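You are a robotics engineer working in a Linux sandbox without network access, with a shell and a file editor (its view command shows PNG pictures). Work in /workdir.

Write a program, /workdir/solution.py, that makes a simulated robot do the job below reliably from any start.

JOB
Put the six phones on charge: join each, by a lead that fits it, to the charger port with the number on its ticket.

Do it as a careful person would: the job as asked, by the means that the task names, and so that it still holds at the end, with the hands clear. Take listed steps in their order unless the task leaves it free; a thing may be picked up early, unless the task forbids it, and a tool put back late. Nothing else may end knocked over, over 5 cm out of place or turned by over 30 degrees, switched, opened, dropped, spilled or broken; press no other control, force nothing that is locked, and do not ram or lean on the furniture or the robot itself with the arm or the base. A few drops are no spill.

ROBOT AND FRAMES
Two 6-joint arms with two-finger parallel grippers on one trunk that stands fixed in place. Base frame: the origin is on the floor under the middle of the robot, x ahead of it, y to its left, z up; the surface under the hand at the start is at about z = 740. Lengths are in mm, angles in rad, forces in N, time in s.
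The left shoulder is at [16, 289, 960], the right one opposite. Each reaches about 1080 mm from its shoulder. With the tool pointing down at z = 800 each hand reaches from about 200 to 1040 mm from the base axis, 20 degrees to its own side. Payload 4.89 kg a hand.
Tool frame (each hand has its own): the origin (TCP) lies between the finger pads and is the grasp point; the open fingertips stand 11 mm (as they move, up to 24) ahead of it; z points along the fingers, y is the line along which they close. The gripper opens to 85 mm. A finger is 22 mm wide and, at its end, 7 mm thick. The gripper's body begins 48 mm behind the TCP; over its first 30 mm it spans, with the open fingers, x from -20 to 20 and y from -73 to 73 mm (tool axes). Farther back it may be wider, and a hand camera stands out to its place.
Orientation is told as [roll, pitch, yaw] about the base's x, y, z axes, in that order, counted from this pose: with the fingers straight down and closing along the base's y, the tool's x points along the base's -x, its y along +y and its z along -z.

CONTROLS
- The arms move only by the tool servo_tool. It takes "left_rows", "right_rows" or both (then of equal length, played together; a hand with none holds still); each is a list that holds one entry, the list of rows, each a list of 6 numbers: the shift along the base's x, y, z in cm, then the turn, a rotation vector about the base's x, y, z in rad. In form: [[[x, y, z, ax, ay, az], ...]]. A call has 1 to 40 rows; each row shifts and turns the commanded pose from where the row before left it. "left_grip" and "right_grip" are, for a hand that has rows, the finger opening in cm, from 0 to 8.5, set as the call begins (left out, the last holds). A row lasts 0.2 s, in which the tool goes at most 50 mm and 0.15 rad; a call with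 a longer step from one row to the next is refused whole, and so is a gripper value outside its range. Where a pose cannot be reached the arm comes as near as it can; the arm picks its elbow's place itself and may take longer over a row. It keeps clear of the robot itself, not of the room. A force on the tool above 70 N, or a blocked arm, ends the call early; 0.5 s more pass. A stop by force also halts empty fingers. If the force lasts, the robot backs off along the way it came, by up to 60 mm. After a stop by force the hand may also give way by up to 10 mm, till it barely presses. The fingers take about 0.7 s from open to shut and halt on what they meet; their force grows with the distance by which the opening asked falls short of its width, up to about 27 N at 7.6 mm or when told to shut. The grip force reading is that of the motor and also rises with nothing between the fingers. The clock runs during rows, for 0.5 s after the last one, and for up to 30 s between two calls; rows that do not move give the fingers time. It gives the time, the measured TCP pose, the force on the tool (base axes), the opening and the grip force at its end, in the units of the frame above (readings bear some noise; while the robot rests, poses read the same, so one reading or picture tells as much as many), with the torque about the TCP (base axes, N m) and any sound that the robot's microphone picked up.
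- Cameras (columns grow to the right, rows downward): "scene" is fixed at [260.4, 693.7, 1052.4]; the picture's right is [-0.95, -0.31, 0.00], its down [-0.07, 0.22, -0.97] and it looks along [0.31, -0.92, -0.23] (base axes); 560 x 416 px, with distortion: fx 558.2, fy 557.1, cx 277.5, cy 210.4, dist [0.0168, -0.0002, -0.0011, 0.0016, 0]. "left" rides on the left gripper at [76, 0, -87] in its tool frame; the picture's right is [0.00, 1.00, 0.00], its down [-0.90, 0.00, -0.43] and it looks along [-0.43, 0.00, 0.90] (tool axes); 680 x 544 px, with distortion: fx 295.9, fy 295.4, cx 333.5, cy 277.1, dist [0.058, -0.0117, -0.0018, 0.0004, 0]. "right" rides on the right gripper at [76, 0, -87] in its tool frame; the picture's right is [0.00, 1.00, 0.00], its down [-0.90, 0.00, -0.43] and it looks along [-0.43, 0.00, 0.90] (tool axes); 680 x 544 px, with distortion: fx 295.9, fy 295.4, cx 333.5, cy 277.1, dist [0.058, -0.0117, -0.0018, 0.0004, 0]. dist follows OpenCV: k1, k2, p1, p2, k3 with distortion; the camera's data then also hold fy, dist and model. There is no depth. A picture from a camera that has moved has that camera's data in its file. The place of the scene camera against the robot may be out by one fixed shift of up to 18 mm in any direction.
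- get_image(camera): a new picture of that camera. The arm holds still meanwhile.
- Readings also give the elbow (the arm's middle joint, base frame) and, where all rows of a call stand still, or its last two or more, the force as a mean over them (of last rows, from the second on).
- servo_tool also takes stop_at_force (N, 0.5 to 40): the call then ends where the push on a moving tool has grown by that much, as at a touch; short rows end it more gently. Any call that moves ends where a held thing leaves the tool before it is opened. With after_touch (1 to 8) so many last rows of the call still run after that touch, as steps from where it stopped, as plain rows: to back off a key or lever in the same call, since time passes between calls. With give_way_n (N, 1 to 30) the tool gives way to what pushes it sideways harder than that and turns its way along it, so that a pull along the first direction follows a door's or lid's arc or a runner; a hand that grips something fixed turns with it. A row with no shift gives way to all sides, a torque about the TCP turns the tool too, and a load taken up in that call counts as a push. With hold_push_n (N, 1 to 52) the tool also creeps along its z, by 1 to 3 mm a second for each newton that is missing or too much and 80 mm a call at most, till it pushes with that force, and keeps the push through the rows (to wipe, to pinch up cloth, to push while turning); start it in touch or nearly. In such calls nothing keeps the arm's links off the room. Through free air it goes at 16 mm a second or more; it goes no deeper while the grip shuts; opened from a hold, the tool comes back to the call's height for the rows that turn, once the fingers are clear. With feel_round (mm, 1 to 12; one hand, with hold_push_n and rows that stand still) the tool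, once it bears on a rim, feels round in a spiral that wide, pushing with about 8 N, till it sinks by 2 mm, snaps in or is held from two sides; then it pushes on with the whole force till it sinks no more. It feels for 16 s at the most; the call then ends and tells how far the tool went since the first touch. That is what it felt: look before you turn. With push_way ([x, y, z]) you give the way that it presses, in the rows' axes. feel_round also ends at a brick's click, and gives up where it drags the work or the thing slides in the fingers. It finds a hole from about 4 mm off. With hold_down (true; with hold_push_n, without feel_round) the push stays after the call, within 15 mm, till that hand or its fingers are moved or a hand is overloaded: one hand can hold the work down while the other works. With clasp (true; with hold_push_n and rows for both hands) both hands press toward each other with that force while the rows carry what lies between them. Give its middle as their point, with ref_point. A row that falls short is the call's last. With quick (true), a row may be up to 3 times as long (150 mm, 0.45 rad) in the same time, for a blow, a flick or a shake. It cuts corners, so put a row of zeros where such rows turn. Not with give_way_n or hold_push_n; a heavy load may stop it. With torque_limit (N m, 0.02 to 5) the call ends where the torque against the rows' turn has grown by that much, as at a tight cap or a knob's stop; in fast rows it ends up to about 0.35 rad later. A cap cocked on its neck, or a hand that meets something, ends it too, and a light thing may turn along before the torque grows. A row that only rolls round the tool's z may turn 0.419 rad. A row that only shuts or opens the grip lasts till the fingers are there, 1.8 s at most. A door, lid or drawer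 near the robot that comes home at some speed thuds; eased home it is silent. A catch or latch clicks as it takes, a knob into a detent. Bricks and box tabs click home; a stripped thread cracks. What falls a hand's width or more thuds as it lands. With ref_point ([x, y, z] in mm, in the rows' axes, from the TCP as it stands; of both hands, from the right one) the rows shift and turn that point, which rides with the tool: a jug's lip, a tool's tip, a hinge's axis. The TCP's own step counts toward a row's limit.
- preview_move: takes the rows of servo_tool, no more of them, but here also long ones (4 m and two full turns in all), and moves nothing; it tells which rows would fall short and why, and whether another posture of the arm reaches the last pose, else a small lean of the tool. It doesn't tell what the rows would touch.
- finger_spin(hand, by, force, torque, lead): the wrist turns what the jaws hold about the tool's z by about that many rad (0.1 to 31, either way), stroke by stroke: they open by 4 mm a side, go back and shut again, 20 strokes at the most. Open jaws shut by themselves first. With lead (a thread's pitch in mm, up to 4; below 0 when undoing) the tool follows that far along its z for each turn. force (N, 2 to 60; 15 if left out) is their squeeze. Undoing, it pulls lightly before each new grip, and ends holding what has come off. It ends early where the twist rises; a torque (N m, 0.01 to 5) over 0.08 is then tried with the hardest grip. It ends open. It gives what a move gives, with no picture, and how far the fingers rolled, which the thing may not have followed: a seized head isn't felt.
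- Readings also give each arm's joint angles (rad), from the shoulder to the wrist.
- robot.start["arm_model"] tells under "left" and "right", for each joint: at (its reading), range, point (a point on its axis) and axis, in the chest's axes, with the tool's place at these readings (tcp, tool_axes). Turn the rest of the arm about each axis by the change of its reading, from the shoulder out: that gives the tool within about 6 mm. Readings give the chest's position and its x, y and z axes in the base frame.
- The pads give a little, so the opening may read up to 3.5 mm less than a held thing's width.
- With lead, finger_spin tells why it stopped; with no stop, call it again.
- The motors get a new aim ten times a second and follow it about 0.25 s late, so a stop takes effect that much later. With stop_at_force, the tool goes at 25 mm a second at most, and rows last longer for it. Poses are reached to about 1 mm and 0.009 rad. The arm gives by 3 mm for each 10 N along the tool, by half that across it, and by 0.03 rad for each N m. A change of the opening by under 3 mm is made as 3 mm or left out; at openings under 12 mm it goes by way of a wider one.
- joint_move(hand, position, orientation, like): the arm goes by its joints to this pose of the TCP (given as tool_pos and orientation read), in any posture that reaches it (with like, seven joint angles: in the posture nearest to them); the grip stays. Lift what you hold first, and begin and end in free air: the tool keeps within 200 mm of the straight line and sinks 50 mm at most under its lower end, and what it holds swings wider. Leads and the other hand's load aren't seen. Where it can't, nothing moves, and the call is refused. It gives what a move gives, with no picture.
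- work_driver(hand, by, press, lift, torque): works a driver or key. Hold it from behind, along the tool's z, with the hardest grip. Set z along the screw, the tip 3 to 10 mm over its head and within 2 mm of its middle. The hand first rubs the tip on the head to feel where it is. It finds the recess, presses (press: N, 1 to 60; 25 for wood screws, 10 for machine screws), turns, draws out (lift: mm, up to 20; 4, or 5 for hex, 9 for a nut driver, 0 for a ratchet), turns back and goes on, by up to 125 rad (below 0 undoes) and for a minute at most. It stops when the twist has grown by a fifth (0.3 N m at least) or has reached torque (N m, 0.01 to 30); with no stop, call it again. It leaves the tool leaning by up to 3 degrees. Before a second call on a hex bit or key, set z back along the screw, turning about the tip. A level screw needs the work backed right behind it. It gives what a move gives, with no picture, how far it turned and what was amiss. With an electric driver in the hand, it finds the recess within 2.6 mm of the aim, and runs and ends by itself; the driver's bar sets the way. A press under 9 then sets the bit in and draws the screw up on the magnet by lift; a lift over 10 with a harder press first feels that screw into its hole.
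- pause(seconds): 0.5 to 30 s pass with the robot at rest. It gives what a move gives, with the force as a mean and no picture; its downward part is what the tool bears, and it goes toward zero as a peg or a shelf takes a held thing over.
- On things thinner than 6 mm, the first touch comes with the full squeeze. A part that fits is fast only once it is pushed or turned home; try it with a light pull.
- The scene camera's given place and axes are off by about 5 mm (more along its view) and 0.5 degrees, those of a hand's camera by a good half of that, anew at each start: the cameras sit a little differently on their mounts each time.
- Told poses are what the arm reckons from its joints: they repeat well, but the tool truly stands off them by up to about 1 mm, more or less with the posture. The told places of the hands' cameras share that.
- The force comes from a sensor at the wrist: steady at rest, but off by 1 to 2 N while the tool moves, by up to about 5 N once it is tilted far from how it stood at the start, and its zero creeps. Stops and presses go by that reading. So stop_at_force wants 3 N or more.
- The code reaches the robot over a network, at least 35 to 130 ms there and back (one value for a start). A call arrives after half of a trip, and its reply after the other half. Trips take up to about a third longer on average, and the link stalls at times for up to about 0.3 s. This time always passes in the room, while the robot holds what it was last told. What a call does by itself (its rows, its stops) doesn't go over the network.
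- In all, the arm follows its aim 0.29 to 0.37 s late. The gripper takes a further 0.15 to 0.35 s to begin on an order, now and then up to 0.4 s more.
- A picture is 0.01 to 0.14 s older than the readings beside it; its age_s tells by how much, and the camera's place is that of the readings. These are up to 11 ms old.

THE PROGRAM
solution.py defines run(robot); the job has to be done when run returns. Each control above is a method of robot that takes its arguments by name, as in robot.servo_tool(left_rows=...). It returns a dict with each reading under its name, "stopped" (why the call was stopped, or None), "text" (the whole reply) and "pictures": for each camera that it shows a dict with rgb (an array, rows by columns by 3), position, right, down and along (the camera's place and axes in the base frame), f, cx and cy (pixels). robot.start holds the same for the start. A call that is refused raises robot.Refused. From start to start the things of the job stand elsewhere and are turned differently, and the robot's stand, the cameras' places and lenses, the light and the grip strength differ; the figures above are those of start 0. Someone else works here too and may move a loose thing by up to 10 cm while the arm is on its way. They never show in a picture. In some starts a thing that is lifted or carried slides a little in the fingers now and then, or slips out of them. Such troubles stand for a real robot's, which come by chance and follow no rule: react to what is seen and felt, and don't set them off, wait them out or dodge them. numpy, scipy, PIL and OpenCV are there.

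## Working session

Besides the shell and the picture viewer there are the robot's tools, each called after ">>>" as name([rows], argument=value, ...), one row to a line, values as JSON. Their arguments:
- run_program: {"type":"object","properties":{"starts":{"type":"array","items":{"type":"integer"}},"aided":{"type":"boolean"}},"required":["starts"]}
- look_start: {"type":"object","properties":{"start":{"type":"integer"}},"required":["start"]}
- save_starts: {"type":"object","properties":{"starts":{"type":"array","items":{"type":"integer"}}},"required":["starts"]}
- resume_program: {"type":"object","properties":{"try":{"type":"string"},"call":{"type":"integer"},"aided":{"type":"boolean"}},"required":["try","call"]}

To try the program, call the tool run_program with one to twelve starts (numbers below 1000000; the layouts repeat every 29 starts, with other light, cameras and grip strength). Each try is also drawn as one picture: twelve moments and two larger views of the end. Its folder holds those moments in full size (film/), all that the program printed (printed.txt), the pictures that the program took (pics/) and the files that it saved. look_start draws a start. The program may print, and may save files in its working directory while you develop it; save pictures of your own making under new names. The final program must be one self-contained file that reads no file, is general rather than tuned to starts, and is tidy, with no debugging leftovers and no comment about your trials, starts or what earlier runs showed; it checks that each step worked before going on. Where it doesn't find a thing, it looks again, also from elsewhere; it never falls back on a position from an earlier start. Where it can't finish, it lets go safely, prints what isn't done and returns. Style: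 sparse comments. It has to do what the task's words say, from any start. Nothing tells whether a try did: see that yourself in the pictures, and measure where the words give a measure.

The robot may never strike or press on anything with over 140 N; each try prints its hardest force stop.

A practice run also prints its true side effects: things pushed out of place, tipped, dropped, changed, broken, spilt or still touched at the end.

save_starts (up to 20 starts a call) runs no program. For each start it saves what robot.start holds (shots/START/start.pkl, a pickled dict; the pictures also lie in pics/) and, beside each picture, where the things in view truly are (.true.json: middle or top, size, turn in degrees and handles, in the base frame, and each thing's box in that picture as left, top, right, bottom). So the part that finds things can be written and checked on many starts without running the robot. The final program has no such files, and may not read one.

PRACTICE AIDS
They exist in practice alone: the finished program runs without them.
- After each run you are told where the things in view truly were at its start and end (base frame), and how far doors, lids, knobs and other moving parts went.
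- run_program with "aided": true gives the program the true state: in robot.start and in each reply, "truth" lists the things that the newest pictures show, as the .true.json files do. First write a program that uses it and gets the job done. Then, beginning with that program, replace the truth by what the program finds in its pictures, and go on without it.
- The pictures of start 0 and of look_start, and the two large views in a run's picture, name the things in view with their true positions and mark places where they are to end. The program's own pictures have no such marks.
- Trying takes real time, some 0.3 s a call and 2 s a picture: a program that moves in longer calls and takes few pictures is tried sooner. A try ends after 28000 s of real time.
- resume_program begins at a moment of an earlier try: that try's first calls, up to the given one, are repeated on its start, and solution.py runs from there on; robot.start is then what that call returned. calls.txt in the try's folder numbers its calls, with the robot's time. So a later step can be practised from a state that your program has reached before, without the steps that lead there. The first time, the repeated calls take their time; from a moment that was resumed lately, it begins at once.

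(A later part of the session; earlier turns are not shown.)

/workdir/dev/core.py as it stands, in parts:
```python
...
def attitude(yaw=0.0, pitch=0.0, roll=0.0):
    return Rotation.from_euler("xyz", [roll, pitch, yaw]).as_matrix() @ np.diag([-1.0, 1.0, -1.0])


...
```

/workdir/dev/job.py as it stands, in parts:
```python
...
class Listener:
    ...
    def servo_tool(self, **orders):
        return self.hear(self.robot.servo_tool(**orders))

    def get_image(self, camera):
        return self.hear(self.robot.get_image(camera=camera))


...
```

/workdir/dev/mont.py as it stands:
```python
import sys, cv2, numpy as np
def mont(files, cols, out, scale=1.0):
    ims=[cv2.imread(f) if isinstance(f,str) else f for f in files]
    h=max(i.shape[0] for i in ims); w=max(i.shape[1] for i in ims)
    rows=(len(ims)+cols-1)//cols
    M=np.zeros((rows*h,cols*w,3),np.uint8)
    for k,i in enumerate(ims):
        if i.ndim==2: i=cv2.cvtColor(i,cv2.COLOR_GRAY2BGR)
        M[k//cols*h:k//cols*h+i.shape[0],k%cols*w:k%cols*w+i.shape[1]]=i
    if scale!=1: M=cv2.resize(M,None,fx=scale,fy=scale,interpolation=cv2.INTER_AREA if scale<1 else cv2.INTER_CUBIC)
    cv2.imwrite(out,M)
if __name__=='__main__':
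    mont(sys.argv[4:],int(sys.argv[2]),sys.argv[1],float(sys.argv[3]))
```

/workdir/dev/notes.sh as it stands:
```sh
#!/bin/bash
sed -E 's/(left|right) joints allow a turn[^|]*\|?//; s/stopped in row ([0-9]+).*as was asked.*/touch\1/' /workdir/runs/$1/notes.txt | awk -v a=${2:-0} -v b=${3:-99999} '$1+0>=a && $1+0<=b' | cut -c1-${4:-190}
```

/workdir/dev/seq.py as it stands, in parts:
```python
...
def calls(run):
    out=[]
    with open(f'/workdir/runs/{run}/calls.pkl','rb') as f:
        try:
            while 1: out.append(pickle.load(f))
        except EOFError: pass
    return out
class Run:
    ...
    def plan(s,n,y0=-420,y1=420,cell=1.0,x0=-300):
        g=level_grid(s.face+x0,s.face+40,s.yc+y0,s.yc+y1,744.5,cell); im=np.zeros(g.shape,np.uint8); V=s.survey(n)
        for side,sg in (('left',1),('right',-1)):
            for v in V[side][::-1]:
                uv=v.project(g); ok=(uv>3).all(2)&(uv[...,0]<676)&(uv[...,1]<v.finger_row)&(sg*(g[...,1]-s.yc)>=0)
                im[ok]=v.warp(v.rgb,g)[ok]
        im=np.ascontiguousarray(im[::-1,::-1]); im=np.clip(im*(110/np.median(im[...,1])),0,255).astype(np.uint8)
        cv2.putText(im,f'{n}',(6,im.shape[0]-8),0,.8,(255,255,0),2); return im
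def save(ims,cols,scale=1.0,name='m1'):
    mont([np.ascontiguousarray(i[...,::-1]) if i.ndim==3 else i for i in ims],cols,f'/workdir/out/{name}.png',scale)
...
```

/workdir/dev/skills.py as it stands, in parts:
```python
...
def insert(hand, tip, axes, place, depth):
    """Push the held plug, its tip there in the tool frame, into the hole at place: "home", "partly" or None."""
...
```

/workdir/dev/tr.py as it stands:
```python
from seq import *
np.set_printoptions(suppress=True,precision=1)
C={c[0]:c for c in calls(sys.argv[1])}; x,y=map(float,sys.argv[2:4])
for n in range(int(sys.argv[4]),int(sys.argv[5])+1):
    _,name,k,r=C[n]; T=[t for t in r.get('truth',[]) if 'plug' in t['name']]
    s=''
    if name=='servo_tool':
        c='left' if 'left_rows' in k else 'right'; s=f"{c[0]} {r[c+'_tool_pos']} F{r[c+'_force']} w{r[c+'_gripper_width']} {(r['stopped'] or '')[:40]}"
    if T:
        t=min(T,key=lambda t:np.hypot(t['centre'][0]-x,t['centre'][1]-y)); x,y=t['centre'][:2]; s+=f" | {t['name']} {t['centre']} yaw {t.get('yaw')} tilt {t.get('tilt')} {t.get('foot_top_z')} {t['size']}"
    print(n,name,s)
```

```bash
cd /workdir/dev; cat > drift3.py <<'EOF'
from seq import *
np.set_printoptions(suppress=True,precision=1,linewidth=200)
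for run in sys.argv[1:]:
  C=calls(run)
  for s in ('left','right'):
    aim=np.array(C[0][3][s+'_tool_pos']); R=attitude(*C[0][3][s+'_orientation'][::-1]); out=[]
    for n,name,k,r in C[1:]:
        if name!='servo_tool' or s+'_rows' not in k: continue
        rows=np.array(k[s+'_rows'][0])
        aim=aim+10*np.sum(rows,0)[:3]; p=np.array(r[s+'_tool_pos']); A=attitude(*r[s+'_orientation'][::-1])
        for row in rows: R=Rotation.from_rotvec(row[3:]).as_matrix()@R
        if p[2]>1100 and (not out or n>out[-1][0]+60): out.append((n,p-aim,1000*Rotation.from_matrix(A@R.T).as_rotvec()))
        if r['stopped']: aim=p; R=A; out.append((n,None,None))
    print(run,s,' '.join(f'{n}:{e}{o}' if e is not None else f'S{n}' for n,e,o in out[:12]))
EOF
python drift3.py 017_start2 017_start0 017_start1 017_start3 017_start4 017_start6 017_start9
```

```text
017_start2 left 5:[-0.6 -0.3  0.3][-1.  0. -2.] 70:[ 0.5 -0.4  3.3][-2. -0. -0.] 137:[0.5 1.5 6.4][-2.  3. -2.] 218:[-0.   1.9  8.1][-2.  5.  2.] 466:[ 0.4  3.3 13.7][-5. 11.  1.]
017_start2 right 1:[-0.5 -0.3  0.5][ 0. -2.  0.] S78 S145 S152 S155 S158 S161 S196 S203 S206 S209 S226
017_start0 left 5:[0.2 0.5 0.1][-5. -2. -4.] S53 S78 S128 S135 S138 S141 S158 S211 S236 305:[-1.3  0.1 -1.2][-2.  3.  0.] S370
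017_start0 right 1:[ 0.   0.  -0.2][ 0. -2.  2.] 70:[-0.5 -0.2 -0.6][ 0.  5. -4.] S103 S183 S190 S261 S286 S293 S296 S313 S320 S323
017_start1 left 5:[ 0.2  0.6 -0.5][-2.  2.  2.] S53 S78 S103 S110 S127 S152 S159 S176 S226 291:[-1.7 -1.1  0.5][-4.  5.  4.] 361:[-3.1 -1.4  1.7][-2. 10.  2.]
017_start1 right 1:[ 0.   0.3 -0.4][1. 0. 2.] 70:[-0.5 -0.2 -0.8][ 4. -0. -0.] 144:[-1.6  0.2 -2.5][ 5. -0. -9.] S201 S251 S258 S275 S282 S300 S322 S329 S347
017_start3 left 5:[ 0.1 -0.5 -0.5][-2. -4. -2.] S53 S127 S149 S156 S173 S180 S197 S247 S273 334:[-2.2 -0.3 -2.8][ 2.  5. -0.] S389
017_start3 right 1:[ 0.1  0.  -0.7][0. 0. 0.] S78 S85 S102 S109 189:[-0.1  0.1 -0.9][ 2. -7. -6.] S222 S290 S315 S341 S363 426:[ 0.3  0.5 -0.4][ 3.  2. -0.]
017_start4 left 5:[ 0.3 -0.5  0.2][ 4. -4.  2.] S53 119:[ 1.5  0.1 -1.7][2. 4. 7.] S152 S177 S226 S251 S276 S301 S308 S354 S360
017_start4 right 1:[-0.4  0.   0. ][0. 0. 2.] S78 S85 S102 S127 S202 S209 270:[-0.8 -1.2  2. ][ -4. -11.  -3.] S332 S335 S338 S341
017_start6 left 5:[-0.1 -0.7 -1.1][ 0.  0. -2.] S53 S78 S127 S152 S159 220:[-1.2 -1.  -2.9][-0. -2. -7.] S282 S287 S304 S329 S353
017_start6 right 1:[ 0.1 -0.2 -0.6][0. 2. 0.] 70:[-0.5  1.5 -1.4][-4. -0.  0.] S103 S110 S176 S201 S226 S233 S236 S239 S256 321:[-1.1  1.5 -1. ][-5. -0.  9.]
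017_start9 left 5:[ 0.1 -1.1 -0.3][ 2.  2. -0.] S53 S60 S102 S109 S181 S206 S213 S234 S241 S244 S247
017_start9 right 1:[ 0.  -0.3 -0.4][-2. -0.  2.] S77 S126 S133 S136 S156 226:[-0.8 -0.1  1. ][-7.  9. -4.] S289 S315 S333 S386 S392
```

```bash
cd /workdir/dev; ./notes.sh 017_start4 44 9999 150 | grep -v '   \. ' | grep -v '      link' | grep -v survey | grep -v 'plug_in UNABLE' | sed 's/plug_in <-  lead//' | head -130
```

```text
44 (<w.flat 712.8,-104.0 -21d s0.84><w.wide 732.6,-56.1 -21d s0.82> m34) 1 [wide l[777.9 -55.1 772.5] r[777.7 -55.  771.4]]
50 close <w.wide 732.3,-56.5 -21d s0.82> TRUE wide  [732.0, -56.0, 744.0] -21d t0
55 take left grip([732.3 -56.5] -21d w16 p-0.35) -> table 740.07 width 16.0
61 insert -> home
69 (<b.round 649.4,-194.6 -4d s0.88><b.wide 653.8,-142.7 -3d s0.83> m40) 1 [wide r[ 777.7 -144.8  771.5]]
75 close <b.wide 653.5,-143.2 -5d s0.70> TRUE wide  [654.0, -143.0, 744.0] -4d t0
80 take right grip([ 653.5 -143.2] -5d w16 p-0.35) -> table 739.87 width 16.0
85 insert -> home
93 (<b.round 667.8,-210.1 -36d s0.75><b.wide 782.5,-133.3 0d s1.00 IN> m40) 0 [round r[ 777.8 -299.8  771.5]]
99 close <b.round 668.0,-210.2 -36d s0.61> TRUE round [670.0, -212.0, 744.0] -36d t0
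104 take right grip([ 668.  -210.2] -36d w9 p-0.35) -> table 740.37 width 8.8
110 insert -> home
118 (<w.flat 712.1,-105.8 -13d s0.98><w.wide 783.0,-73.6 0d s1.00 IN> m40) 0 [flat r[ 777.7 -217.8  771.6]]
124 close <w.flat 712.1,-105.6 -13d s0.83> TRUE small [711.0, -105.0, 744.0] -13d t0
129 take right grip([ 712.1 -105.6] -13d w12 p-0.35) -> table 740.27 width 12.5
135 insert -> home
143 (<b.round 631.8,125.0 13d s0.93><b.wide 643.6,74.1 11d s0.93> m40) 0 [round l[777.7 160.  772.7]]
149 close <b.round 633.1,125.5 12d s0.53> TRUE round [634.0, 126.0, 744.0] 12d t0
154 take left grip([633.1 125.5] 12d w9 p-0.35) -> table 740.37 width 8.8
160 insert -> home
168 (<w.flat 667.7,265.6 -7d s0.99><w.wide 661.0,214.4 -8d s0.81> m40) 0 [flat l[772.7 244.5 772.8]]
174 close <w.flat 667.4,264.9 -8d up0.9 t1 s0.89> TRUE small [666.0, 265.0, 744.0] -8d t0
179 take left grip([667.4 264.9] -8d w12 p-0.35) -> table 740.27 width 12.7
185 insert -> home
193 (<w.flat 746.0,-432.5 5d s0.80><w.wide 742.0,-380.8 4d s0.84> m40) 0 [flat r[ 777.4 -384.7  771.9]]
199 close <w.flat 746.1,-432.5 4d s0.71> TRUE round [767.0, -299.0, 772.0] 0d t0
204 take right grip([ 746.1 -432.5] 4d w12 p-0.35) -> table 740.02 width 12.7
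209 insert -> home
217 (<w.flat 719.3,46.5 -19d s0.93><w.wide 700.6,-2.0 -20d s1.01> m40) 1 [wide l[778.    4.9 772.3]]
223 close <w.wide 700.0,-2.4 -21d s0.85> TRUE wide  [700.0, -2.0, 744.0] -21d t0
228 take left grip([700.   -2.4] -21d w16 p-0.35) -> table 740.07 width 16.0
234 insert -> home
242 (<b.round 783.0,165.7 0d s1.00 IN><b.wide 654.2,78.0 -34d s0.96> m40) 1 [wide l[777.9 -85.  772.5] r[777.6 -84.9 771.6]]
248 close <b.wide 653.9,76.9 -34d s0.61> TRUE wide  [654.0, 78.0, 744.0] -34d t0
253 take left grip([653.9  76.9] -34d w16 p-0.35) -> table 740.17 width 16.0
259 insert -> home
267 (<w.flat 720.7,47.0 -10d s0.93><w.wide 783.1,-6.9 0d s1.00 IN> m40) 0 [flat l[777.8  78.  772.5]]
273 close <w.flat 720.2,46.7 -11d up0.7 t1 s0.86> TRUE small [719.0, 47.0, 744.0] -11d t0
278 take left grip([720.2  46.7] -11d w12 p-0.35) -> table 740.17 width 12.5
284 insert -> home
292 (<w.flat 783.1,259.6 0d s1.00 IN><w.wide 681.9,192.5 -26d s0.94> m40) 1 [wide l[778.  -25.1 772.3] r[777.6 -25.  771.6]]
298 close <w.wide 681.9,191.1 -26d s0.86> TRUE wide  [682.0, 192.0, 744.0] -26d t0
303 take left grip([681.9 191.1] -26d w16 p-0.35) -> table 740.27 width 16.0
308 insert -> home
316 (<w.flat 782.6,-399.4 0d s1.00 IN><w.wide 741.7,-379.7 -1d s0.87> m40) 1 [wide l[ 778.  -115.3  772.5] r[ 777.7 -114.7  771.5]]
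322 close <w.wide 741.7,-379.6 -1d s0.66> TRUE round [767.0, -299.0, 772.0] 0d t0
327 take right grip([ 741.7 -379.6] -1d w16 p-0.35) -> table 740.27 width 16.0
348 insert -> home
356 press [flat l[777.8 244.5 772.6]] white True
362 press [wide l[778.  -25.1 772.3]] white True
368 press [round l[777.8 160.  772.5]] black True
374 press [wide l[777.9 -85.  772.3]] black True
380 press [flat l[777.8  78.  772.3]] white True
386 press [wide l[778.    4.9 772.2]] white True
392 press [flat r[ 777.8 -217.8  771.9]] white True
398 press [wide l[777.9 -55.1 772.3]] white True
404 press [round r[ 777.8 -299.8  771.9]] black True
416 measure -> ()
416 press [wide r[ 777.8 -144.8  771.7]] None False
428 measure -> ([flat r[ 775.6 -385.   771.3]])
428 press [flat r[ 775.6 -385.   771.3]] None False
434 press [wide r[ 777.8 -114.7  771.9]] white True
440       spare (<w.wide 781.0,-164.6 -95d s0.41> <b.round 782.7,-305.3 0d s1.00 IN>)
440 (<w.flat 780.0,-173.8 90d s0.45><w.wide 782.6,-99.8 0d s1.00 IN> m40) 0 [flat r[ 775.6 -385.   771.3]]
446 close <w.flat 770.4,-176.3 89d up17.8 t11 s0.23> TRUE wide  [765.0, -145.0, 771.0] 2d t-4
452 take right grip([ 750.1 -214.4] -5d w5 p0) -> table 740.4 width 12.0
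457 shift -> <w.flat 723.1,-217.0 24d s1.00>
463 press [flat l[777.8 244.5 772.6]] white True
469 press [wide l[778.  -25.1 772.3]] white True
475 press [round l[777.8 160.  772.5]] black True
481 press [wide l[777.9 -85.  772.3]] black True
487 press [flat l[777.8  78.  772.3]] white True
493 press [wide l[778.    4.9 772.2]] white True
505 measure -> ([flat r[ 774.6 -218.   771.7]])
505 press [flat r[ 774.6 -218.   771.7]] None False
511 press [wide l[777.9 -55.1 772.3]] white True
517 press [round r[ 777.8 -299.8  771.9]] black True
523 press [wide r[ 777.8 -114.7  771.9]] white True
529       spare (<b.round 662.8,-167.0 11d s0.45> <w.flat 637.2,-158.2 137d s0.42> <b.round 785.8,-307.9 0d s1.00 IN>)
529 (<w.flat 690.8,-227.9 -57d s0.82><w.wide 785.7,-102.3 0d s1.00 IN> m24) 0 [flat r[ 775.6 -385.   771.3]]
535 close <w.flat 690.3,-227.7 -56d up1.3 t-5 s0.87> TRUE small [690.0, -228.0, 746.0] -56d t6
541 take right grip([ 672.2 -198.9] -58d w5 p0) -> table 740.4 width 2.4
546 shift -> <w.flat 665.7,-234.7 -8d s1.00>
552       spare (<b.round 782.4,-301.5 0d s1.00 IN>)
552 (<w.flat 779.1,-170.2 -96d s0.66><w.wide 782.9,-69.8 0d s1.00 IN> m4) 0 [flat r[ 774.6 -218.   771.7]]
558 close_look UNABLE the plug is not where it was
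566       spare (<b.round 780.3,-308.5 0d s1.00 IN>)
566 (<w.flat 688.1,-243.3 -47d s0.88><w.wide 780.9,-76.9 0d s1.00 IN> m16) 0 [flat r[ 774.6 -218.   771.7]]
572 close <w.flat 687.6,-243.1 -46d up1.1 t-5 s0.86> TRUE small [687.0, -243.0, 745.0] -46d t5
578 take right grip([ 671.  -225.9] -46d w5 p0) -> table 740.5 width 6.4
583 shift -> <w.flat 724.9,-186.6 -2d s1.00>
589       spare (<w.flat 647.6,-167.2 158d s0.40> <b.round 786.6,-304.6 0d s1.00 IN>)
589 (<w.flat 728.3,-186.0 -6d s0.88><w.wide 786.5,-99.1 0d s1.00 IN> m20) 0 [flat r[ 775.6 -385.   771.3]]
595 close <w.flat 728.0,-186.4 -4d up2.1 t-7 s0.81> TRUE small [727.0, -186.0, 746.0] -4d t8
600 take right grip([ 728.  -186.4] -4d w12 p-0.35) -> table 739.97 width 12.5
606 insert -> home
614       spare (<b.round 779.4,-303.2 0d s1.00 IN>)
614 (<w.flat 777.7,-168.9 -97d s0.51><w.wide 780.1,-71.7 0d s1.00 IN> m40) 0 [flat r[ 774.6 -218.   771.7]]
620 close_look UNABLE the plug is not where it was
628 (<b.round 783.7,-309.0 0d s1.00 IN><b.wide 780.1,-138.4 4d s0.46> m40) 1 [wide r[ 777.8 -144.8  771.7]]
634 close <b.wide 764.3,-145.8 4d up26.0 t4 s0.47> TRUE wide  [764.0, -146.0, 771.0] 3d t-3
637 take UNABLE something is in the way of the fingers
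637 shift UNABLE something is in the way of the fingers
645       spare (<b.round 784.4,-301.8 0d s1.00 IN>)
645 (<w.flat 777.8,-191.7 90d s0.65><w.wide 785.3,-70.4 0d s1.00 IN> m40) 0 [flat r[ 774.6 -218.   771.7]]
651 close <w.flat 773.4,-204.3 105d up30.5 t16 s0.20> TRUE wide  [763.0, -146.0, 770.0] 3d t-7
651 shift UNABLE no free hold on the lead
659 (<b.round 779.0,-306.4 0d s1.00 IN><b.wide 774.1,-136.2 6d s0.48> m40) 1 [wide r[ 777.8 -144.8  771.7]]
665 close <b.wide 763.4,-145.9 3d up24.0 t4 s0.34> TRUE wide  [763.0, -146.0, 770.0] 3d t-7
671 take right grip([ 629.6 -200.4] 52d w5 p0) -> table 740.3 width 3.2
676 shift -> <b.wide 723.4,-205.9 3d s1.00>
682 press [flat l[777.8 244.5 772.6]] white True
688 press [wide l[778.  -25.1 772.3]] white True
694 press [round l[777.8 160.  772.5]] black True
700 press [wide l[777.9 -85.  772.3]] black True
706 press [flat l[777.8  78.  772.3]] white True
712 press [wide l[778.    4.9 772.2]] white True
724 measure -> ()
731 measure -> ()
731 press [wide l[777.9 -55.1 772.3]] None False
737 press [round r[ 777.8 -299.8  771.9]] black True
743 press [flat r[ 777.8 -385.   771.6]] white True
749 press [wide r[ 777.8 -114.7  771.9]] white True
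755       spare (<w.flat 775.0,-193.0 102d s0.71> <b.round 714.2,-178.4 26d s0.53>)
755 (<b.round 786.4,-306.8 0d s1.00 IN><b.wide 710.9,-175.8 31d s0.42> m40) 1 [wide r[ 777.8 -144.8  771.7]]
761 close <b.wide 710.8,-176.0 28d s0.32> TRUE wide  [710.0, -176.0, 744.0] 28d t0
766 take right grip([ 708.2 -177.4] 28d w16 p-0.35) -> table 739.97 width 16.0
782 insert -> partly
```

```bash
cd /workdir/dev; ./notes.sh 017_start4 322 350 200 | grep '   \. '; python tr.py 017_start4 741 -379 327 350 | cut -c1-150; python seq.py 017_start4 -420 200 316 440
```

```text
329    . r [ 729.  -115.1  833.4] F [-0.7 -1.7  0.6] w 16.0  heard: pop
332    . r [ 747.9 -114.7  801.9] F [-1.9 -1.1  0.9] w 16.0  touch12
335    . r [ 749.  -114.5  798.7] F [-1.8 -1.   4.6] w 16.0  touch11
338    . r [ 748.4 -114.1  792.7] F [-2.3 -0.5  1.5] w 16.0  touch11
341    . r [ 747.9 -112.8  794.4] F [-1.7 -0.8  1.8] w 16.0  touch11
344    . r [ 748.4 -115.8  796.2] F [-2.1 -2.1  0.5] w 16.0  touch11
347    . r [ 757.7 -114.6  799.8] F [-21.8  -2.8   3.6] w 16.0  heard: snap
327 servo_tool r [733.7, -379.5, 771.3] F[-0.4, -2.1, 0.7] w16.0  | round pin plug [767.0, -299.0, 772.0] yaw -90.0 tilt 90 [767.0, 777.0] [9.0, 9.0, 
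328 servo_tool r [713.8, -379.6, 827.4] F[-1.1, -0.5, -0.4] w16.0  | round pin plug [767.0, -299.0, 772.0] yaw -90.0 tilt 90 [767.0, 777.0] [9.0, 9.0,
329 servo_tool r [729.0, -115.1, 833.4] F[-0.7, -1.7, 0.6] w16.0  | round pin plug [767.0, -299.0, 772.0] yaw -90.0 tilt 90 [767.0, 777.0] [9.0, 9.0, 
330 servo_tool r [743.0, -115.0, 802.8] F[-0.6, -1.5, 1.5] w16.0  | round pin plug [767.0, -299.0, 772.0] yaw -90.0 tilt 90 [767.0, 777.0] [9.0, 9.0, 
331 get_image  | round pin plug [767.0, -299.0, 772.0] yaw -90.0 tilt 90 [767.0, 777.0] [9.0, 9.0, 49.0]
332 servo_tool r [747.9, -114.7, 801.9] F[-1.9, -1.1, 0.9] w16.0 stopped in row 12 (right hand): the forc | round pin plug [767.0, -299.0, 772.0] yaw 
333 servo_tool r [745.4, -114.9, 795.5] F[-0.3, -0.8, 1.7] w16.0  | round pin plug [767.0, -299.0, 772.0] yaw -90.0 tilt 90 [767.0, 777.0] [9.0, 9.0, 
334 servo_tool r [745.5, -114.9, 797.4] F[-0.4, -0.9, 0.5] w16.0  | round pin plug [767.0, -299.0, 772.0] yaw -90.0 tilt 90 [767.0, 777.0] [9.0, 9.0, 
335 servo_tool r [749.0, -114.5, 798.7] F[-1.8, -1.0, 4.6] w16.0 stopped in row 11 (right hand): the forc | round pin plug [767.0, -299.0, 772.0] yaw 
336 servo_tool r [745.1, -115.1, 796.1] F[-1.1, -1.0, 1.4] w16.0  | round pin plug [767.0, -299.0, 772.0] yaw -90.0 tilt 90 [767.0, 777.0] [9.0, 9.0, 
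337 servo_tool r [745.0, -114.9, 792.7] F[-1.3, -1.3, 2.0] w16.0  | round pin plug [767.0, -299.0, 772.0] yaw -90.0 tilt 90 [767.0, 777.0] [9.0, 9.0, 
338 servo_tool r [748.4, -114.1, 792.7] F[-2.3, -0.5, 1.5] w16.0 stopped in row 11 (right hand): the forc | round pin plug [767.0, -299.0, 772.0] yaw 
339 servo_tool r [744.9, -114.5, 793.0] F[-1.0, -0.9, 1.3] w16.0  | round pin plug [767.0, -299.0, 772.0] yaw -90.0 tilt 90 [767.0, 777.0] [9.0, 9.0, 
340 servo_tool r [744.9, -113.0, 794.6] F[-0.4, -1.3, 0.9] w16.0  | round pin plug [767.0, -299.0, 772.0] yaw -90.0 tilt 90 [767.0, 777.0] [9.0, 9.0, 
341 servo_tool r [747.9, -112.8, 794.4] F[-1.7, -0.8, 1.8] w16.0 stopped in row 11 (right hand): the forc | round pin plug [767.0, -299.0, 772.0] yaw 
342 servo_tool r [745.0, -111.8, 795.8] F[-0.6, -0.7, 1.2] w16.0  | round pin plug [767.0, -299.0, 772.0] yaw -90.0 tilt 90 [767.0, 777.0] [9.0, 9.0, 
343 servo_tool r [745.1, -115.9, 795.5] F[-0.9, -0.9, 1.1] w16.0  | round pin plug [767.0, -299.0, 772.0] yaw -90.0 tilt 90 [767.0, 777.0] [9.0, 9.0, 
344 servo_tool r [748.4, -115.8, 796.2] F[-2.1, -2.1, 0.5] w16.0 stopped in row 11 (right hand): the forc | round pin plug [767.0, -299.0, 772.0] yaw 
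345 servo_tool r [744.4, -117.0, 795.5] F[-1.0, -0.9, 1.1] w16.0  | round pin plug [767.0, -299.0, 772.0] yaw -90.0 tilt 90 [767.0, 777.0] [9.0, 9.0, 
346 servo_tool r [744.5, -114.6, 799.4] F[-0.7, -0.3, 0.9] w16.0  | round pin plug [767.0, -299.0, 772.0] yaw -90.0 tilt 90 [767.0, 777.0] [9.0, 9.0, 
347 servo_tool r [757.7, -114.6, 799.8] F[-21.8, -2.8, 3.6] w16.0  | round pin plug [767.0, -299.0, 772.0] yaw -90.0 tilt 90 [767.0, 777.0] [9.0, 9.0,
348 servo_tool r [756.9, -114.9, 799.3] F[-0.4, 0.4, -0.5] w16.0  | round pin plug [767.0, -299.0, 772.0] yaw -90.0 tilt 90 [767.0, 777.0] [9.0, 9.0, 
349 servo_tool r [756.8, -114.9, 799.4] F[-1.6, -0.9, 1.0] w22.8  | round pin plug [767.0, -299.0, 772.0] yaw -90.0 tilt 90 [767.0, 777.0] [9.0, 9.0, 
350 servo_tool r [731.1, -114.7, 869.8] F[-0.4, -1.2, 0.1] w22.8  | round pin plug [767.0, -299.0, 772.0] yaw -90.0 tilt 90 [767.0, 777.0] [9.0, 9.0, 
```

View /workdir/out/m1.png

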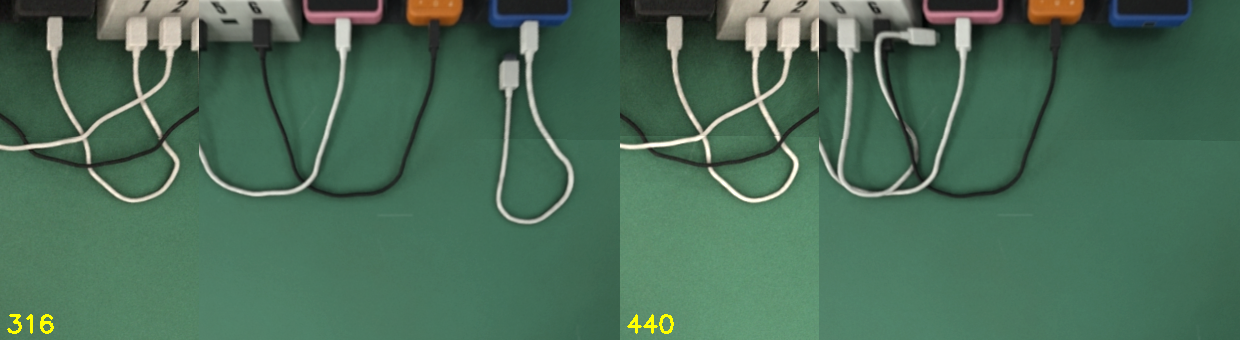

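```bash
cd /workdir/dev; for s in 0 1 2 3 4 5 6 8 9 10 12 13; do echo "== $s: $(grep -c 'heard: pop' ../runs/017_start$s/notes.txt) pops, $(grep -c 'UNABLE' ../runs/017_start$s/notes.txt) unable, $(grep -c 'shift ->' ../runs/017_start$s/notes.txt) shifts, last $(tail -1 ../runs/017_start$s/notes.txt | cut -d' ' -f1)"; grep -B3 'heard: pop' ../runs/017_start$s/notes.txt | grep -E 'pop|take' | sed -E 's/(left|right) joints allow a turn[^|]*\|?//' | cut -c1-130 | head -6; done
```

```text
== 0: 2 pops, 6 unable, 2 shifts, last 627
361 take right grip([ 558.6 -239.1] -3d w5 p0) -> table 741.0 width 3.1
363    . r [ 519.4 -188.5  771.1] F [ 0.6 -0.8 -0.2] w 3.1  heard: pop
480 take right grip([ 549.7 -198. ] -11d w5 p0) -> table 741.0 width 6.5
482    . r [ 469.7 -227.   771.5] F [2.7 1.4 0.5] w 6.5  heard: pop
== 1: 0 pops, 0 unable, 4 shifts, last 422
== 2: 0 pops, 32 unable, 0 shifts, last 461
== 3: 1 pops, 3 unable, 4 shifts, last 538
391 take left grip([705.6   0.1] -26d w5 p0) -> table 740.4 width 2.9
393    . l [655.2 -59.9 771.9] F [1.5 1.1 0.6] w 2.9  heard: pop
== 4: 3 pops, 9 unable, 4 shifts, last 782
327 take right grip([ 741.7 -379.6] -1d w16 p-0.35) -> table 740.27 width 16.0
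329    . r [ 729.  -115.1  833.4] F [-0.7 -1.7  0.6] w 16.0  heard: pop
452 take right grip([ 750.1 -214.4] -5d w5 p0) -> table 740.4 width 12.0
454    . r [ 680.1 -214.7  771.2] F [ 0.1 -0.5  0.2] w 12.0  heard: pop
671 take right grip([ 629.6 -200.4] 52d w5 p0) -> table 740.3 width 3.2
673    . r [ 589.5 -260.6  771.7] F [-0.7  1.4 -0.2] w 3.2  heard: pop
== 5: 0 pops, 0 unable, 2 shifts, last 379
== 6: 1 pops, 0 unable, 1 shifts, last 497
331 take left grip([804.5 244.7] -3d w16 p-0.35) -> table 740.07 width 16.1
333    . l [779.4 -23.2 825.7] F [ 0.2 -0.6  0.1] w 16.1  heard: pop
== 8: 0 pops, 6 unable, 1 shifts, last 394
== 9: 2 pops, 6 unable, 3 shifts, last 795
335 take right grip([ 594.9 -149.6] 14d w5 p0) -> table 740.5 width 3.1
337    . r [ 564.4 -119.1  771.3] F [0.6 0.1 0.1] w 3.1  heard: pop
444 take left grip([623.2 219. ] 53d w5 p0) -> table 740.4 width 2.4
446    . l [573.4 208.9 771.4] F [ 0.8 -0.3  0.9] w 2.4  heard: pop
== 10: 0 pops, 6 unable, 3 shifts, last 439
== 12: 1 pops, 0 unable, 1 shifts, last 461
333 take left grip([760.8  52.1] -1d w16 p-0.35) -> table 740.67 width 16.0
335    . l [ 779.6 -135.4  824.2] F [ 1.   0.3 -0.1] w 16.0  heard: pop
== 13: 0 pops, 0 unable, 1 shifts, last 353
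```

```bash
cd /workdir/dev; ./notes.sh 017_start6 44 9999 150 | grep -v '   \. ' | grep -v '      link' | grep -v survey | grep -v 'plug_in UNABLE' | grep -v 'press.*True' | sed 's/plug_in <-  lead//' | head -110
```

```text
44 (<w.flat 796.4,30.1 5d s0.87><w.wide 800.4,-21.9 2d s0.83> m40) 1 [wide l[828.    6.1 772.9]]
50 close <w.wide 799.9,-21.7 3d s0.82> TRUE wide  [799.0, -23.0, 744.0] 3d t0
55 take left grip([799.9 -21.7] 3d w16 p-0.35) -> table 739.97 width 16.1
61 insert -> home
69 (<w.flat 793.6,-115.3 11d s0.97><w.wide 786.0,-62.9 11d s0.97> m40) 1 [wide l[828.4 -53.8 772.6] r[827.4 -55.1 771.1]]
75 close <w.wide 785.5,-62.4 12d s0.83> TRUE wide  [785.0, -64.0, 744.0] 12d t0
80 take left grip([785.5 -62.4] 12d w16 p-0.35) -> table 740.07 width 16.1
86 insert -> home
94 (<b.round 758.4,-285.6 21d s0.96><b.wide 739.9,-237.6 21d s0.93> m40) 0 [round r[ 827.1 -299.7  771.3]]
100 close <b.round 759.5,-285.1 22d s0.57> TRUE round [762.0, -284.0, 744.0] 22d t0
105 take right grip([ 759.5 -285.1] 22d w9 p-0.35) -> table 739.57 width 9.2
110 insert -> home
118 (<w.flat 796.3,30.2 4d s1.01><w.wide 833.5,-5.8 0d s1.00 IN> m24) 0 [flat l[828.4  79.2 772.7]]
124 close <w.flat 795.3,30.6 3d up1.1 t-2 s0.81> TRUE small [793.0, 30.0, 745.0] 3d t3
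129 take left grip([795.3  30.6] 3d w12 p-0.35) -> table 740.37 width 12.3
135 insert -> home
143       spare (<b.round 817.2,63.0 -173d s0.48>)
143 (<b.round 806.8,116.2 17d s0.81><b.wide 821.7,66.1 12d s0.54> m40) 0 [round l[828.1 161.2 772.7]]
149 close <b.round 805.0,116.4 17d up0.9 t3 s0.55> TRUE round [807.0, 116.0, 744.0] 17d t0
154 take left grip([805.  116.4] 17d w9 p-0.35) -> table 740.27 width 9.2
159 insert -> home
167       spare (<b.round 810.0,68.4 -9d s0.43> <b.round 833.6,166.9 0d s1.00 IN>)
167 (<w.flat 794.1,-114.1 6d s0.97><w.wide 833.8,-72.4 0d s1.00 IN> m40) 0 [flat r[ 826.9 -218.   771.3]]
173 close <w.flat 795.2,-113.6 7d s0.81> TRUE small [795.0, -114.0, 744.0] 7d t0
178 take right grip([ 795.2 -113.6] 7d w12 p-0.35) -> table 739.17 width 12.3
184 insert -> home
192       spare (<b.round 812.2,68.4 171d s0.44> <b.round 833.8,167.0 0d s1.00 IN>)
192 (<b.round 832.6,-305.2 0d s1.00 IN><b.wide 739.8,-237.3 19d s0.90> m40) 1 [wide r[ 827.4 -145.   771.3]]
198 close <b.wide 740.1,-236.5 19d up-0.6 t2 s0.64> TRUE wide  [741.0, -236.0, 744.0] 20d t0
203 take right grip([ 740.1 -236.5] 19d w16 p-0.35) -> table 739.27 width 16.1
209 insert -> home
217       spare (<b.round 816.4,66.6 -13d s0.43> <b.round 833.9,167.0 0d s1.00 IN>)
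217 (<w.flat 721.7,-407.0 9d s1.02><w.wide 714.1,-355.9 8d s0.98> m40) 0 [flat r[ 827.6 -384.9  771.2]]
223 close <w.flat 721.9,-407.1 8d s0.86> TRUE round [818.0, -299.0, 772.0] 0d t0
228 take right grip([ 721.9 -407.1] 8d w12 p-0.35) -> table 739.2 width 12.8
239 insert -> home
247       spare (<b.round 816.1,67.6 -9d s0.44> <b.round 833.9,167.1 0d s1.00 IN>)
247 (<w.flat 832.5,-399.4 0d s1.00 IN><w.wide 736.9,-337.0 24d s0.84> m40) 1 [wide l[ 828.6 -113.8  772.6] r[ 827.3 -115.   771.1]]
253 close <w.wide 737.5,-336.3 25d s0.85> TRUE round [818.0, -299.0, 772.0] 0d t0
258 take right grip([ 737.5 -336.3] 25d w16 p-0.35) -> table 739.37 width 16.1
264 insert -> home
272       spare (<b.round 812.8,68.2 -9d s0.45> <b.round 834.0,167.1 0d s1.00 IN>)
272 (<w.flat 829.1,295.9 -20d s0.85><w.wide 810.5,247.2 -20d s0.88> m40) 0 [flat l[828.4 246.2 772.7]]
278 close <w.flat 828.7,294.4 -21d up0.9 t1 s0.82> TRUE small [827.0, 295.0, 744.0] -21d t0
284 take left grip([792.9 309.1] -20d w5 p0) -> table 740.4 width 3.3
289 shift -> <w.flat 771.5,335.7 -4d s1.00>
295       spare (<b.round 836.5,164.4 0d s1.00 IN>)
295 (<w.flat 771.5,338.7 -3d s0.96><w.wide 810.1,247.4 -20d s0.87> m40) 0 [flat l[828.4 246.2 772.7]]
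301 close <w.flat 771.6,337.7 -3d s0.91> TRUE small [769.0, 337.0, 744.0] -3d t0
306 take left grip([771.6 337.7] -3d w12 p-0.35) -> table 740.17 width 12.3
312 insert -> home
320       spare (<b.round 811.1,68.2 -9d s0.45> <b.round 833.6,167.2 0d s1.00 IN>)
320 (<w.flat 833.8,261.8 0d s1.00 IN><w.wide 804.5,245.4 -3d s0.88> m40) 1 [wide l[828.2 -23.8 772.7] r[827.4 -25.  771. ]]
326 close <w.wide 804.5,244.7 -3d s0.75> TRUE wide  [803.0, 244.0, 744.0] -3d t0
331 take left grip([804.5 244.7] -3d w16 p-0.35) -> table 740.07 width 16.1
337 insert -> home
351 measure -> ([flat l[826.4 246.6 772.8]])
351 press [flat l[826.4 246.6 772.8]] None False
363 measure -> ()
370 measure -> ()
370 press [wide l[828.2 -23.8 772.4]] None False
406 measure -> ()
413 measure -> ()
413 press [wide l[828.4 -53.8 772.4]] None False
443       spare (<b.round 833.5,166.9 0d s1.00 IN> <w.flat 832.5,-214.6 0d s1.00 IN>)
449       spare (<b.round 836.3,164.3 0d s1.00 IN> <w.flat 835.3,-217.1 0d s1.00 IN>)
455       spare (<b.round 810.4,69.6 -10d s0.47> <b.round 833.0,170.9 0d s1.00 IN> <w.flat 832.2,-210.8 0d s1.00 IN>)
461       spare (<b.round 830.9,163.8 0d s1.00 IN> <w.flat 830.3,-217.5 0d s1.00 IN>)
467       spare (<b.round 812.6,68.5 171d s0.44> <b.round 837.2,167.7 0d s1.00 IN> <w.flat 836.3,-213.8 0d s1.00 IN>)
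473       spare (<w.flat 819.0,-38.8 -28d s0.40> <b.round 830.1,169.1 0d s1.00 IN> <w.flat 829.4,-212.5 0d s1.00 IN>)
479       spare (<w.flat 822.5,-45.4 144d s0.41> <b.round 834.4,163.2 0d s1.00 IN> <w.flat 833.6,-218.2 0d s1.00 IN>)
485       spare (<b.round 814.2,69.2 -11d s0.54> <b.round 835.2,170.5 0d s1.00 IN> <w.flat 834.3,-211.1 0d s1.00 IN>)
491       spare (<b.round 829.5,165.6 0d s1.00 IN> <w.flat 829.2,-215.8 0d s1.00 IN>)
497       spare (<b.round 837.0,165.4 0d s1.00 IN> <w.flat 836.2,-215.9 0d s1.00 IN>)
```

```bash
cd /workdir/dev; cat > exp1.py <<'EOF'
import numpy as np, cv2
def run(robot):
    s=robot.start
    side=min(('left','right'),key=lambda h:s[h+'_gripper_width'])
    p=np.array(s[side+'_tool_pos']); print(side,p)
    goal={-380:[729,-115,833],245:[779.4,-23.2,825.7],52:[779.6,-135.4,824.2]}
    g=np.array(goal[min(goal,key=lambda y:abs(y-p[1]))])
    n=int(np.linalg.norm(g-p)/30)+1; d=(g-p)/n/10/2
    robot.get_image(camera=side)
    for i in range(n):
        r=robot.servo_tool(**{side+'_rows':[[list(map(float,d))+[0,0,0]]*2+[[0]*6]*2]})
        print(i,r[side+'_tool_pos'],r[side+'_force'],[l for l in r['text'].split('\n') if 'heard' in l])
        robot.get_image(camera=side)
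    robot.get_image(camera='scene')
EOF
cp ../solution.py stub.py; cat > ../solution.py <<'EOF'
import sys
sys.path.insert(0,'/workdir/dev')
from exp1 import run
EOF
./notes.sh 017_start12 320 340 200
```

```text
322 survey 4 plugs cpu 55
322       link4 lead(<b.round 834.2,115.1 0d s1.00 IN><b.wide 761.2,52.0 -1d s0.91> m40) [0.7]
322       link1 lead(<w.flat 733.0,-1.1 30d s0.83><w.wide 833.9,-57.5 0d s1.00 IN> m40) [1.3]
322 plug_in <-  lead(<b.round 834.2,115.1 0d s1.00 IN><b.wide 761.2,52.0 -1d s0.91> m40) 1 [wide l[ 828.5 -135.7  772.6] r[ 828.8 -134.8  771.8]]
328 close <b.wide 760.8,52.1 -1d s0.61> TRUE wide  [759.0, 53.0, 744.0] -1d t0
331    . l [753.6  52.1 766.8] F [ 1.3 -0.6  0.6] w 24.2  touch9
333 take left grip([760.8  52.1] -1d w16 p-0.35) -> table 740.67 width 16.0
335    . l [ 779.6 -135.4  824.2] F [ 1.   0.3 -0.1] w 16.0  heard: pop
338    . l [ 809.2 -136.3  795.7] F [-18.3   4.4   4.1] w 16.0  heard: snap
339 insert -> home
```

>>> resume_program(try="017_start4", call=328, aided=true)

```text
start 4: the program ran to its end; ended at 546 s after 20 calls; force stops 0; side effects: charge5 lead a is still touched; charge5 lead is still touched; picture: runs/018_start4/film.png
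truly, at the start (base frame, mm): white charging lead middle [565.0, 253.0, 742.0]; wide plug middle [660.0, 214.0, 744.0], turned -98.0 degrees; small flat plug middle [666.0, 265.0, 744.0], turned -98.0 degrees; black charging lead middle [540.0, 79.0, 742.0]; wide plug middle [643.0, 74.0, 744.0], turned -78.0 degrees; round pin plug middle [634.0, 126.0, 744.0], turned -78.0 degrees; white charging lead middle [613.0, 26.0, 744.0]; wide plug middle [701.0, -2.0, 744.0], turned -110.0 degrees; small flat plug middle [718.0, 47.0, 744.0], turned -110.0 degrees; white charging lead middle [631.0, -44.0, 742.0]; wide plug middle [732.0, -56.0, 744.0], turned -111.0 degrees; small flat plug middle [712.0, -104.0, 744.0], turned -111.0 degrees; black charging lead middle [553.0, -161.0, 742.0]; wide plug middle [654.0, -143.0, 744.0], turned -94.0 degrees; round pin plug middle [652.0, -195.0, 744.0], turned -94.0 degrees; white charging lead middle [646.0, -415.0, 742.0]
truly, at the end (base frame, mm): white charging lead middle [693.0, 109.0, 766.0]; wide plug middle [765.0, -25.0, 772.0], turned -90.0 degrees; small flat plug middle [762.0, 244.0, 772.0], turned -89.0 degrees; black charging lead middle [686.0, 38.0, 763.0]; wide plug middle [765.0, -85.0, 772.0], turned -90.0 degrees; round pin plug middle [767.0, 160.0, 772.0], turned -89.0 degrees; white charging lead middle [674.0, 14.0, 757.0]; wide plug middle [765.0, 5.0, 772.0], turned -90.0 degrees; small flat plug middle [763.0, 79.0, 772.0], turned -90.0 degrees; white charging lead middle [672.0, -136.0, 757.0]; wide plug middle [765.0, -55.0, 772.0], turned -91.0 degrees; small flat plug middle [764.0, -217.0, 772.0], turned -90.0 degrees; black charging lead middle [671.0, -220.0, 756.0]; wide plug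 middle [765.0, -145.0, 772.0], turned -90.0 degrees; round pin plug middle [767.0, -299.0, 772.0], turned -90.0 degrees; white charging lead middle [667.0, -118.0, 796.0]
right [ 713.9 -379.6  827.5]
0 [715.9, -350.6, 828.4] [-1.0, -2.9, 0.3] []
1 [717.3, -321.1, 829.1] [-0.4, -1.2, 0.8] ['heard: pop']
2 [718.4, -291.9, 829.2] [-0.6, -1.9, 0.8] []
3 [720.9, -261.6, 829.9] [-0.2, -1.5, 0.8] []
4 [722.0, -232.6, 830.4] [-0.5, -1.1, 0.4] []
5 [724.1, -203.1, 831.2] [-0.9, -1.0, 0.9] []
6 [725.7, -174.0, 831.3] [-0.6, -1.4, 0.1] []
7 [727.0, -144.2, 832.2] [-0.4, -1.6, 0.1] []
8 [728.1, -115.3, 832.8] [-1.0, -1.1, 0.2] []
```

```bash
cd /workdir/dev; ls ../runs/018_start4/pics | head -30; python - <<'EOF'
import cv2,glob
from mont import mont
fs=sorted(glob.glob('/workdir/runs/018_start4/pics/*right.png'))
print(fs)
ims=[cv2.imread(f)[150:544,100:580] for f in fs[-10:-7]]
mont(ims,3,'/workdir/out/m1.png',1.0)
EOF
```

```text
373_right.json
373_right.png
375_right.json
375_right.png
377_right.json
377_right.png
379_right.json
379_right.png
381_right.json
381_right.png
383_right.json
383_right.png
385_right.json
385_right.png
387_right.json
387_right.png
389_right.json
389_right.png
391_right.json
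391_right.png
392_scene.json
392_scene.png
['/workdir/runs/018_start4/pics/373_right.png', '/workdir/runs/018_start4/pics/375_right.png', '/workdir/runs/018_start4/pics/377_right.png', '/workdir/runs/018_start4/pics/379_right.png', '/workdir/runs/018_start4/pics/381_right.png', '/workdir/runs/018_start4/pics/383_right.png', '/workdir/runs/018_start4/pics/385_right.png', '/workdir/runs/018_start4/pics/387_right.png', '/workdir/runs/018_start4/pics/389_right.png', '/workdir/runs/018_start4/pics/391_right.png']
```

View /workdir/out/m1.png

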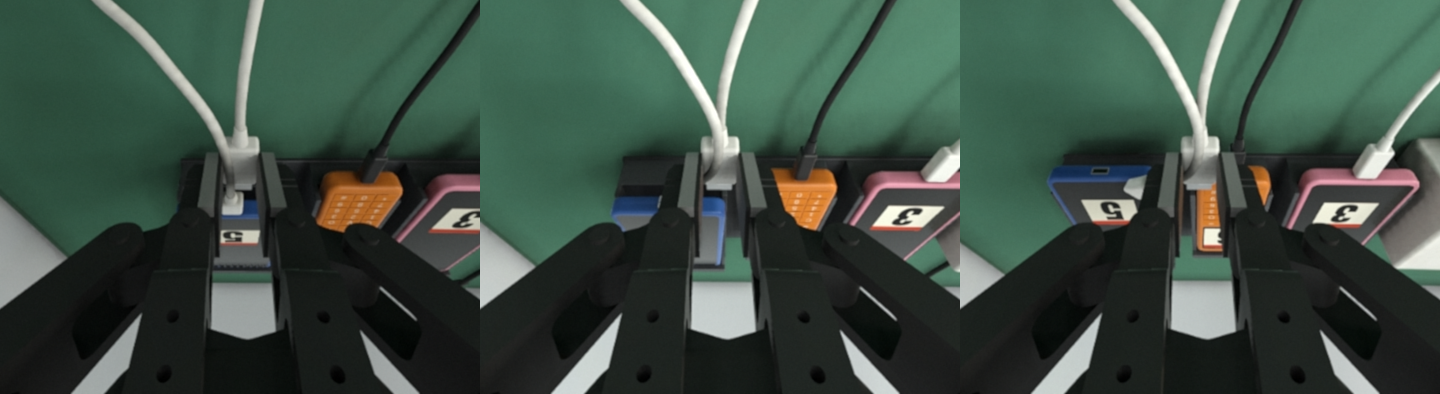

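```bash
cd /workdir/dev; f(){ ./notes.sh $1 $2 $3 150 | grep -v '   \. .*touch' | grep -v '      link' | grep -v survey | grep -v 'plug_in UNABLE' | grep -v 'press.*True' | grep -v spare | sed 's/plug_in <-  lead//'; }; f 017_start0 340 366; f 017_start0 460 486; echo; f 017_start3 370 397; echo; f 017_start9 315 340; f 017_start9 425 450; python - <<'EOF'
from seq import *
ims=[]
for run,n,y0 in (('017_start12',322,-100),('017_start0',355,-350),('017_start0',474,-350),('017_start3',385,-200),('017_start9',329,-300),('017_start9',438,-100)):
    R=Run(run); n=max(s for s in R.states if s<=n); ims.append(R.plan(n,y0,y0+480,x0=-330)); print(run,n,R.face,R.yc)
save(ims,3)
EOF
```

```text
341 take UNABLE something is in the way of the fingers
341 shift UNABLE something is in the way of the fingers
349 (<b.round 608.9,-242.4 -7d s0.81><b.wide 687.3,-184.9 0d s1.00 IN> m40) 0 [round r[ 678.7 -349.2  772.9]]
355 close <b.round 610.4,-242.5 -8d up2.4 t-6 s0.49> TRUE round [611.0, -243.0, 744.0] -8d t0
361 take right grip([ 558.6 -239.1] -3d w5 p0) -> table 741.0 width 3.1
363    . r [ 519.4 -188.5  771.1] F [ 0.6 -0.8 -0.2] w 3.1  heard: pop
366 shift -> <b.round 570.5,-187.8 -2d s1.00>
460 insert -> home
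468 (<b.round 573.3,-202.6 -11d s0.62><b.wide 682.0,-185.5 0d s1.00 IN> m40) 0 [round r[ 678.7 -349.2  772.9]]
474 close <b.round 573.2,-202.7 -11d up1.5 t3 s0.59> TRUE round [575.0, -204.0, 744.0] -11d t0
480 take right grip([ 549.7 -198. ] -11d w5 p0) -> table 741.0 width 6.5
482    . r [ 469.7 -227.   771.5] F [2.7 1.4 0.5] w 6.5  heard: pop
485 shift -> <b.round 493.6,-228.2 -0d s1.00>

370    . r [ 807.2 -164.7  795.1] F [-19.3  -3.3   3.9] w 15.9  heard: snap
371 insert -> home
379 (<b.round 834.4,116.3 0d s1.00 IN><b.wide 783.3,-39.4 -26d s0.75> m40) 1 [wide l[ 828.6 -134.4  772.3] r[ 828.5 -135.4  771.3]]
385 close <b.wide 783.0,-40.1 -28d s0.49> TRUE wide  [782.0, -40.0, 744.0] -27d t0
391 take left grip([705.6   0.1] -26d w5 p0) -> table 740.4 width 2.9
393    . l [655.2 -59.9 771.9] F [1.5 1.1 0.6] w 2.9  heard: pop
396 shift -> <b.wide 738.3,-87.4 -19d s1.00>

315 take UNABLE something is in the way of the fingers
315 shift UNABLE something is in the way of the fingers
323 (<w.flat 651.3,-134.5 17d s0.59><w.wide 686.1,-76.2 0d s1.00 IN> m40) 0 [flat r[ 677.9 -217.6  772.6]]
329 close <w.flat 648.7,-136.9 16d up3.2 t-14 s0.53> TRUE small [647.0, -137.0, 747.0] 16d t14
335 take right grip([ 594.9 -149.6] 14d w5 p0) -> table 740.5 width 3.1
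337    . r [ 564.4 -119.1  771.3] F [0.6 0.1 0.1] w 3.1  heard: pop
340 shift -> <w.flat 620.1,-116.5 5d s1.00>
432 (<w.flat 675.6,251.2 21d s0.63><w.wide 681.1,-41.6 0d s1.00 IN> m12) 0 [flat l[670.8 255.4 769.8]]
438 close <w.flat 662.9,240.9 18d up27.1 t3 s0.71> TRUE small [663.0, 239.0, 771.0] 18d t-3
444 take left grip([623.2 219. ] 53d w5 p0) -> table 740.4 width 2.4
446    . l [573.4 208.9 771.4] F [ 0.8 -0.3  0.9] w 2.4  heard: pop
449 shift -> <w.flat 616.6,221.9 6d s1.00>
017_start12 322 828.5787830211204 -121.0
017_start0 349 678.715651740381 -119.0
017_start0 468 678.715651740381 -119.0
017_start3 379 828.5895624353282 -118.0
017_start9 323 677.9779944664658 -69.0
017_start9 432 677.9779944664658 -69.0
```

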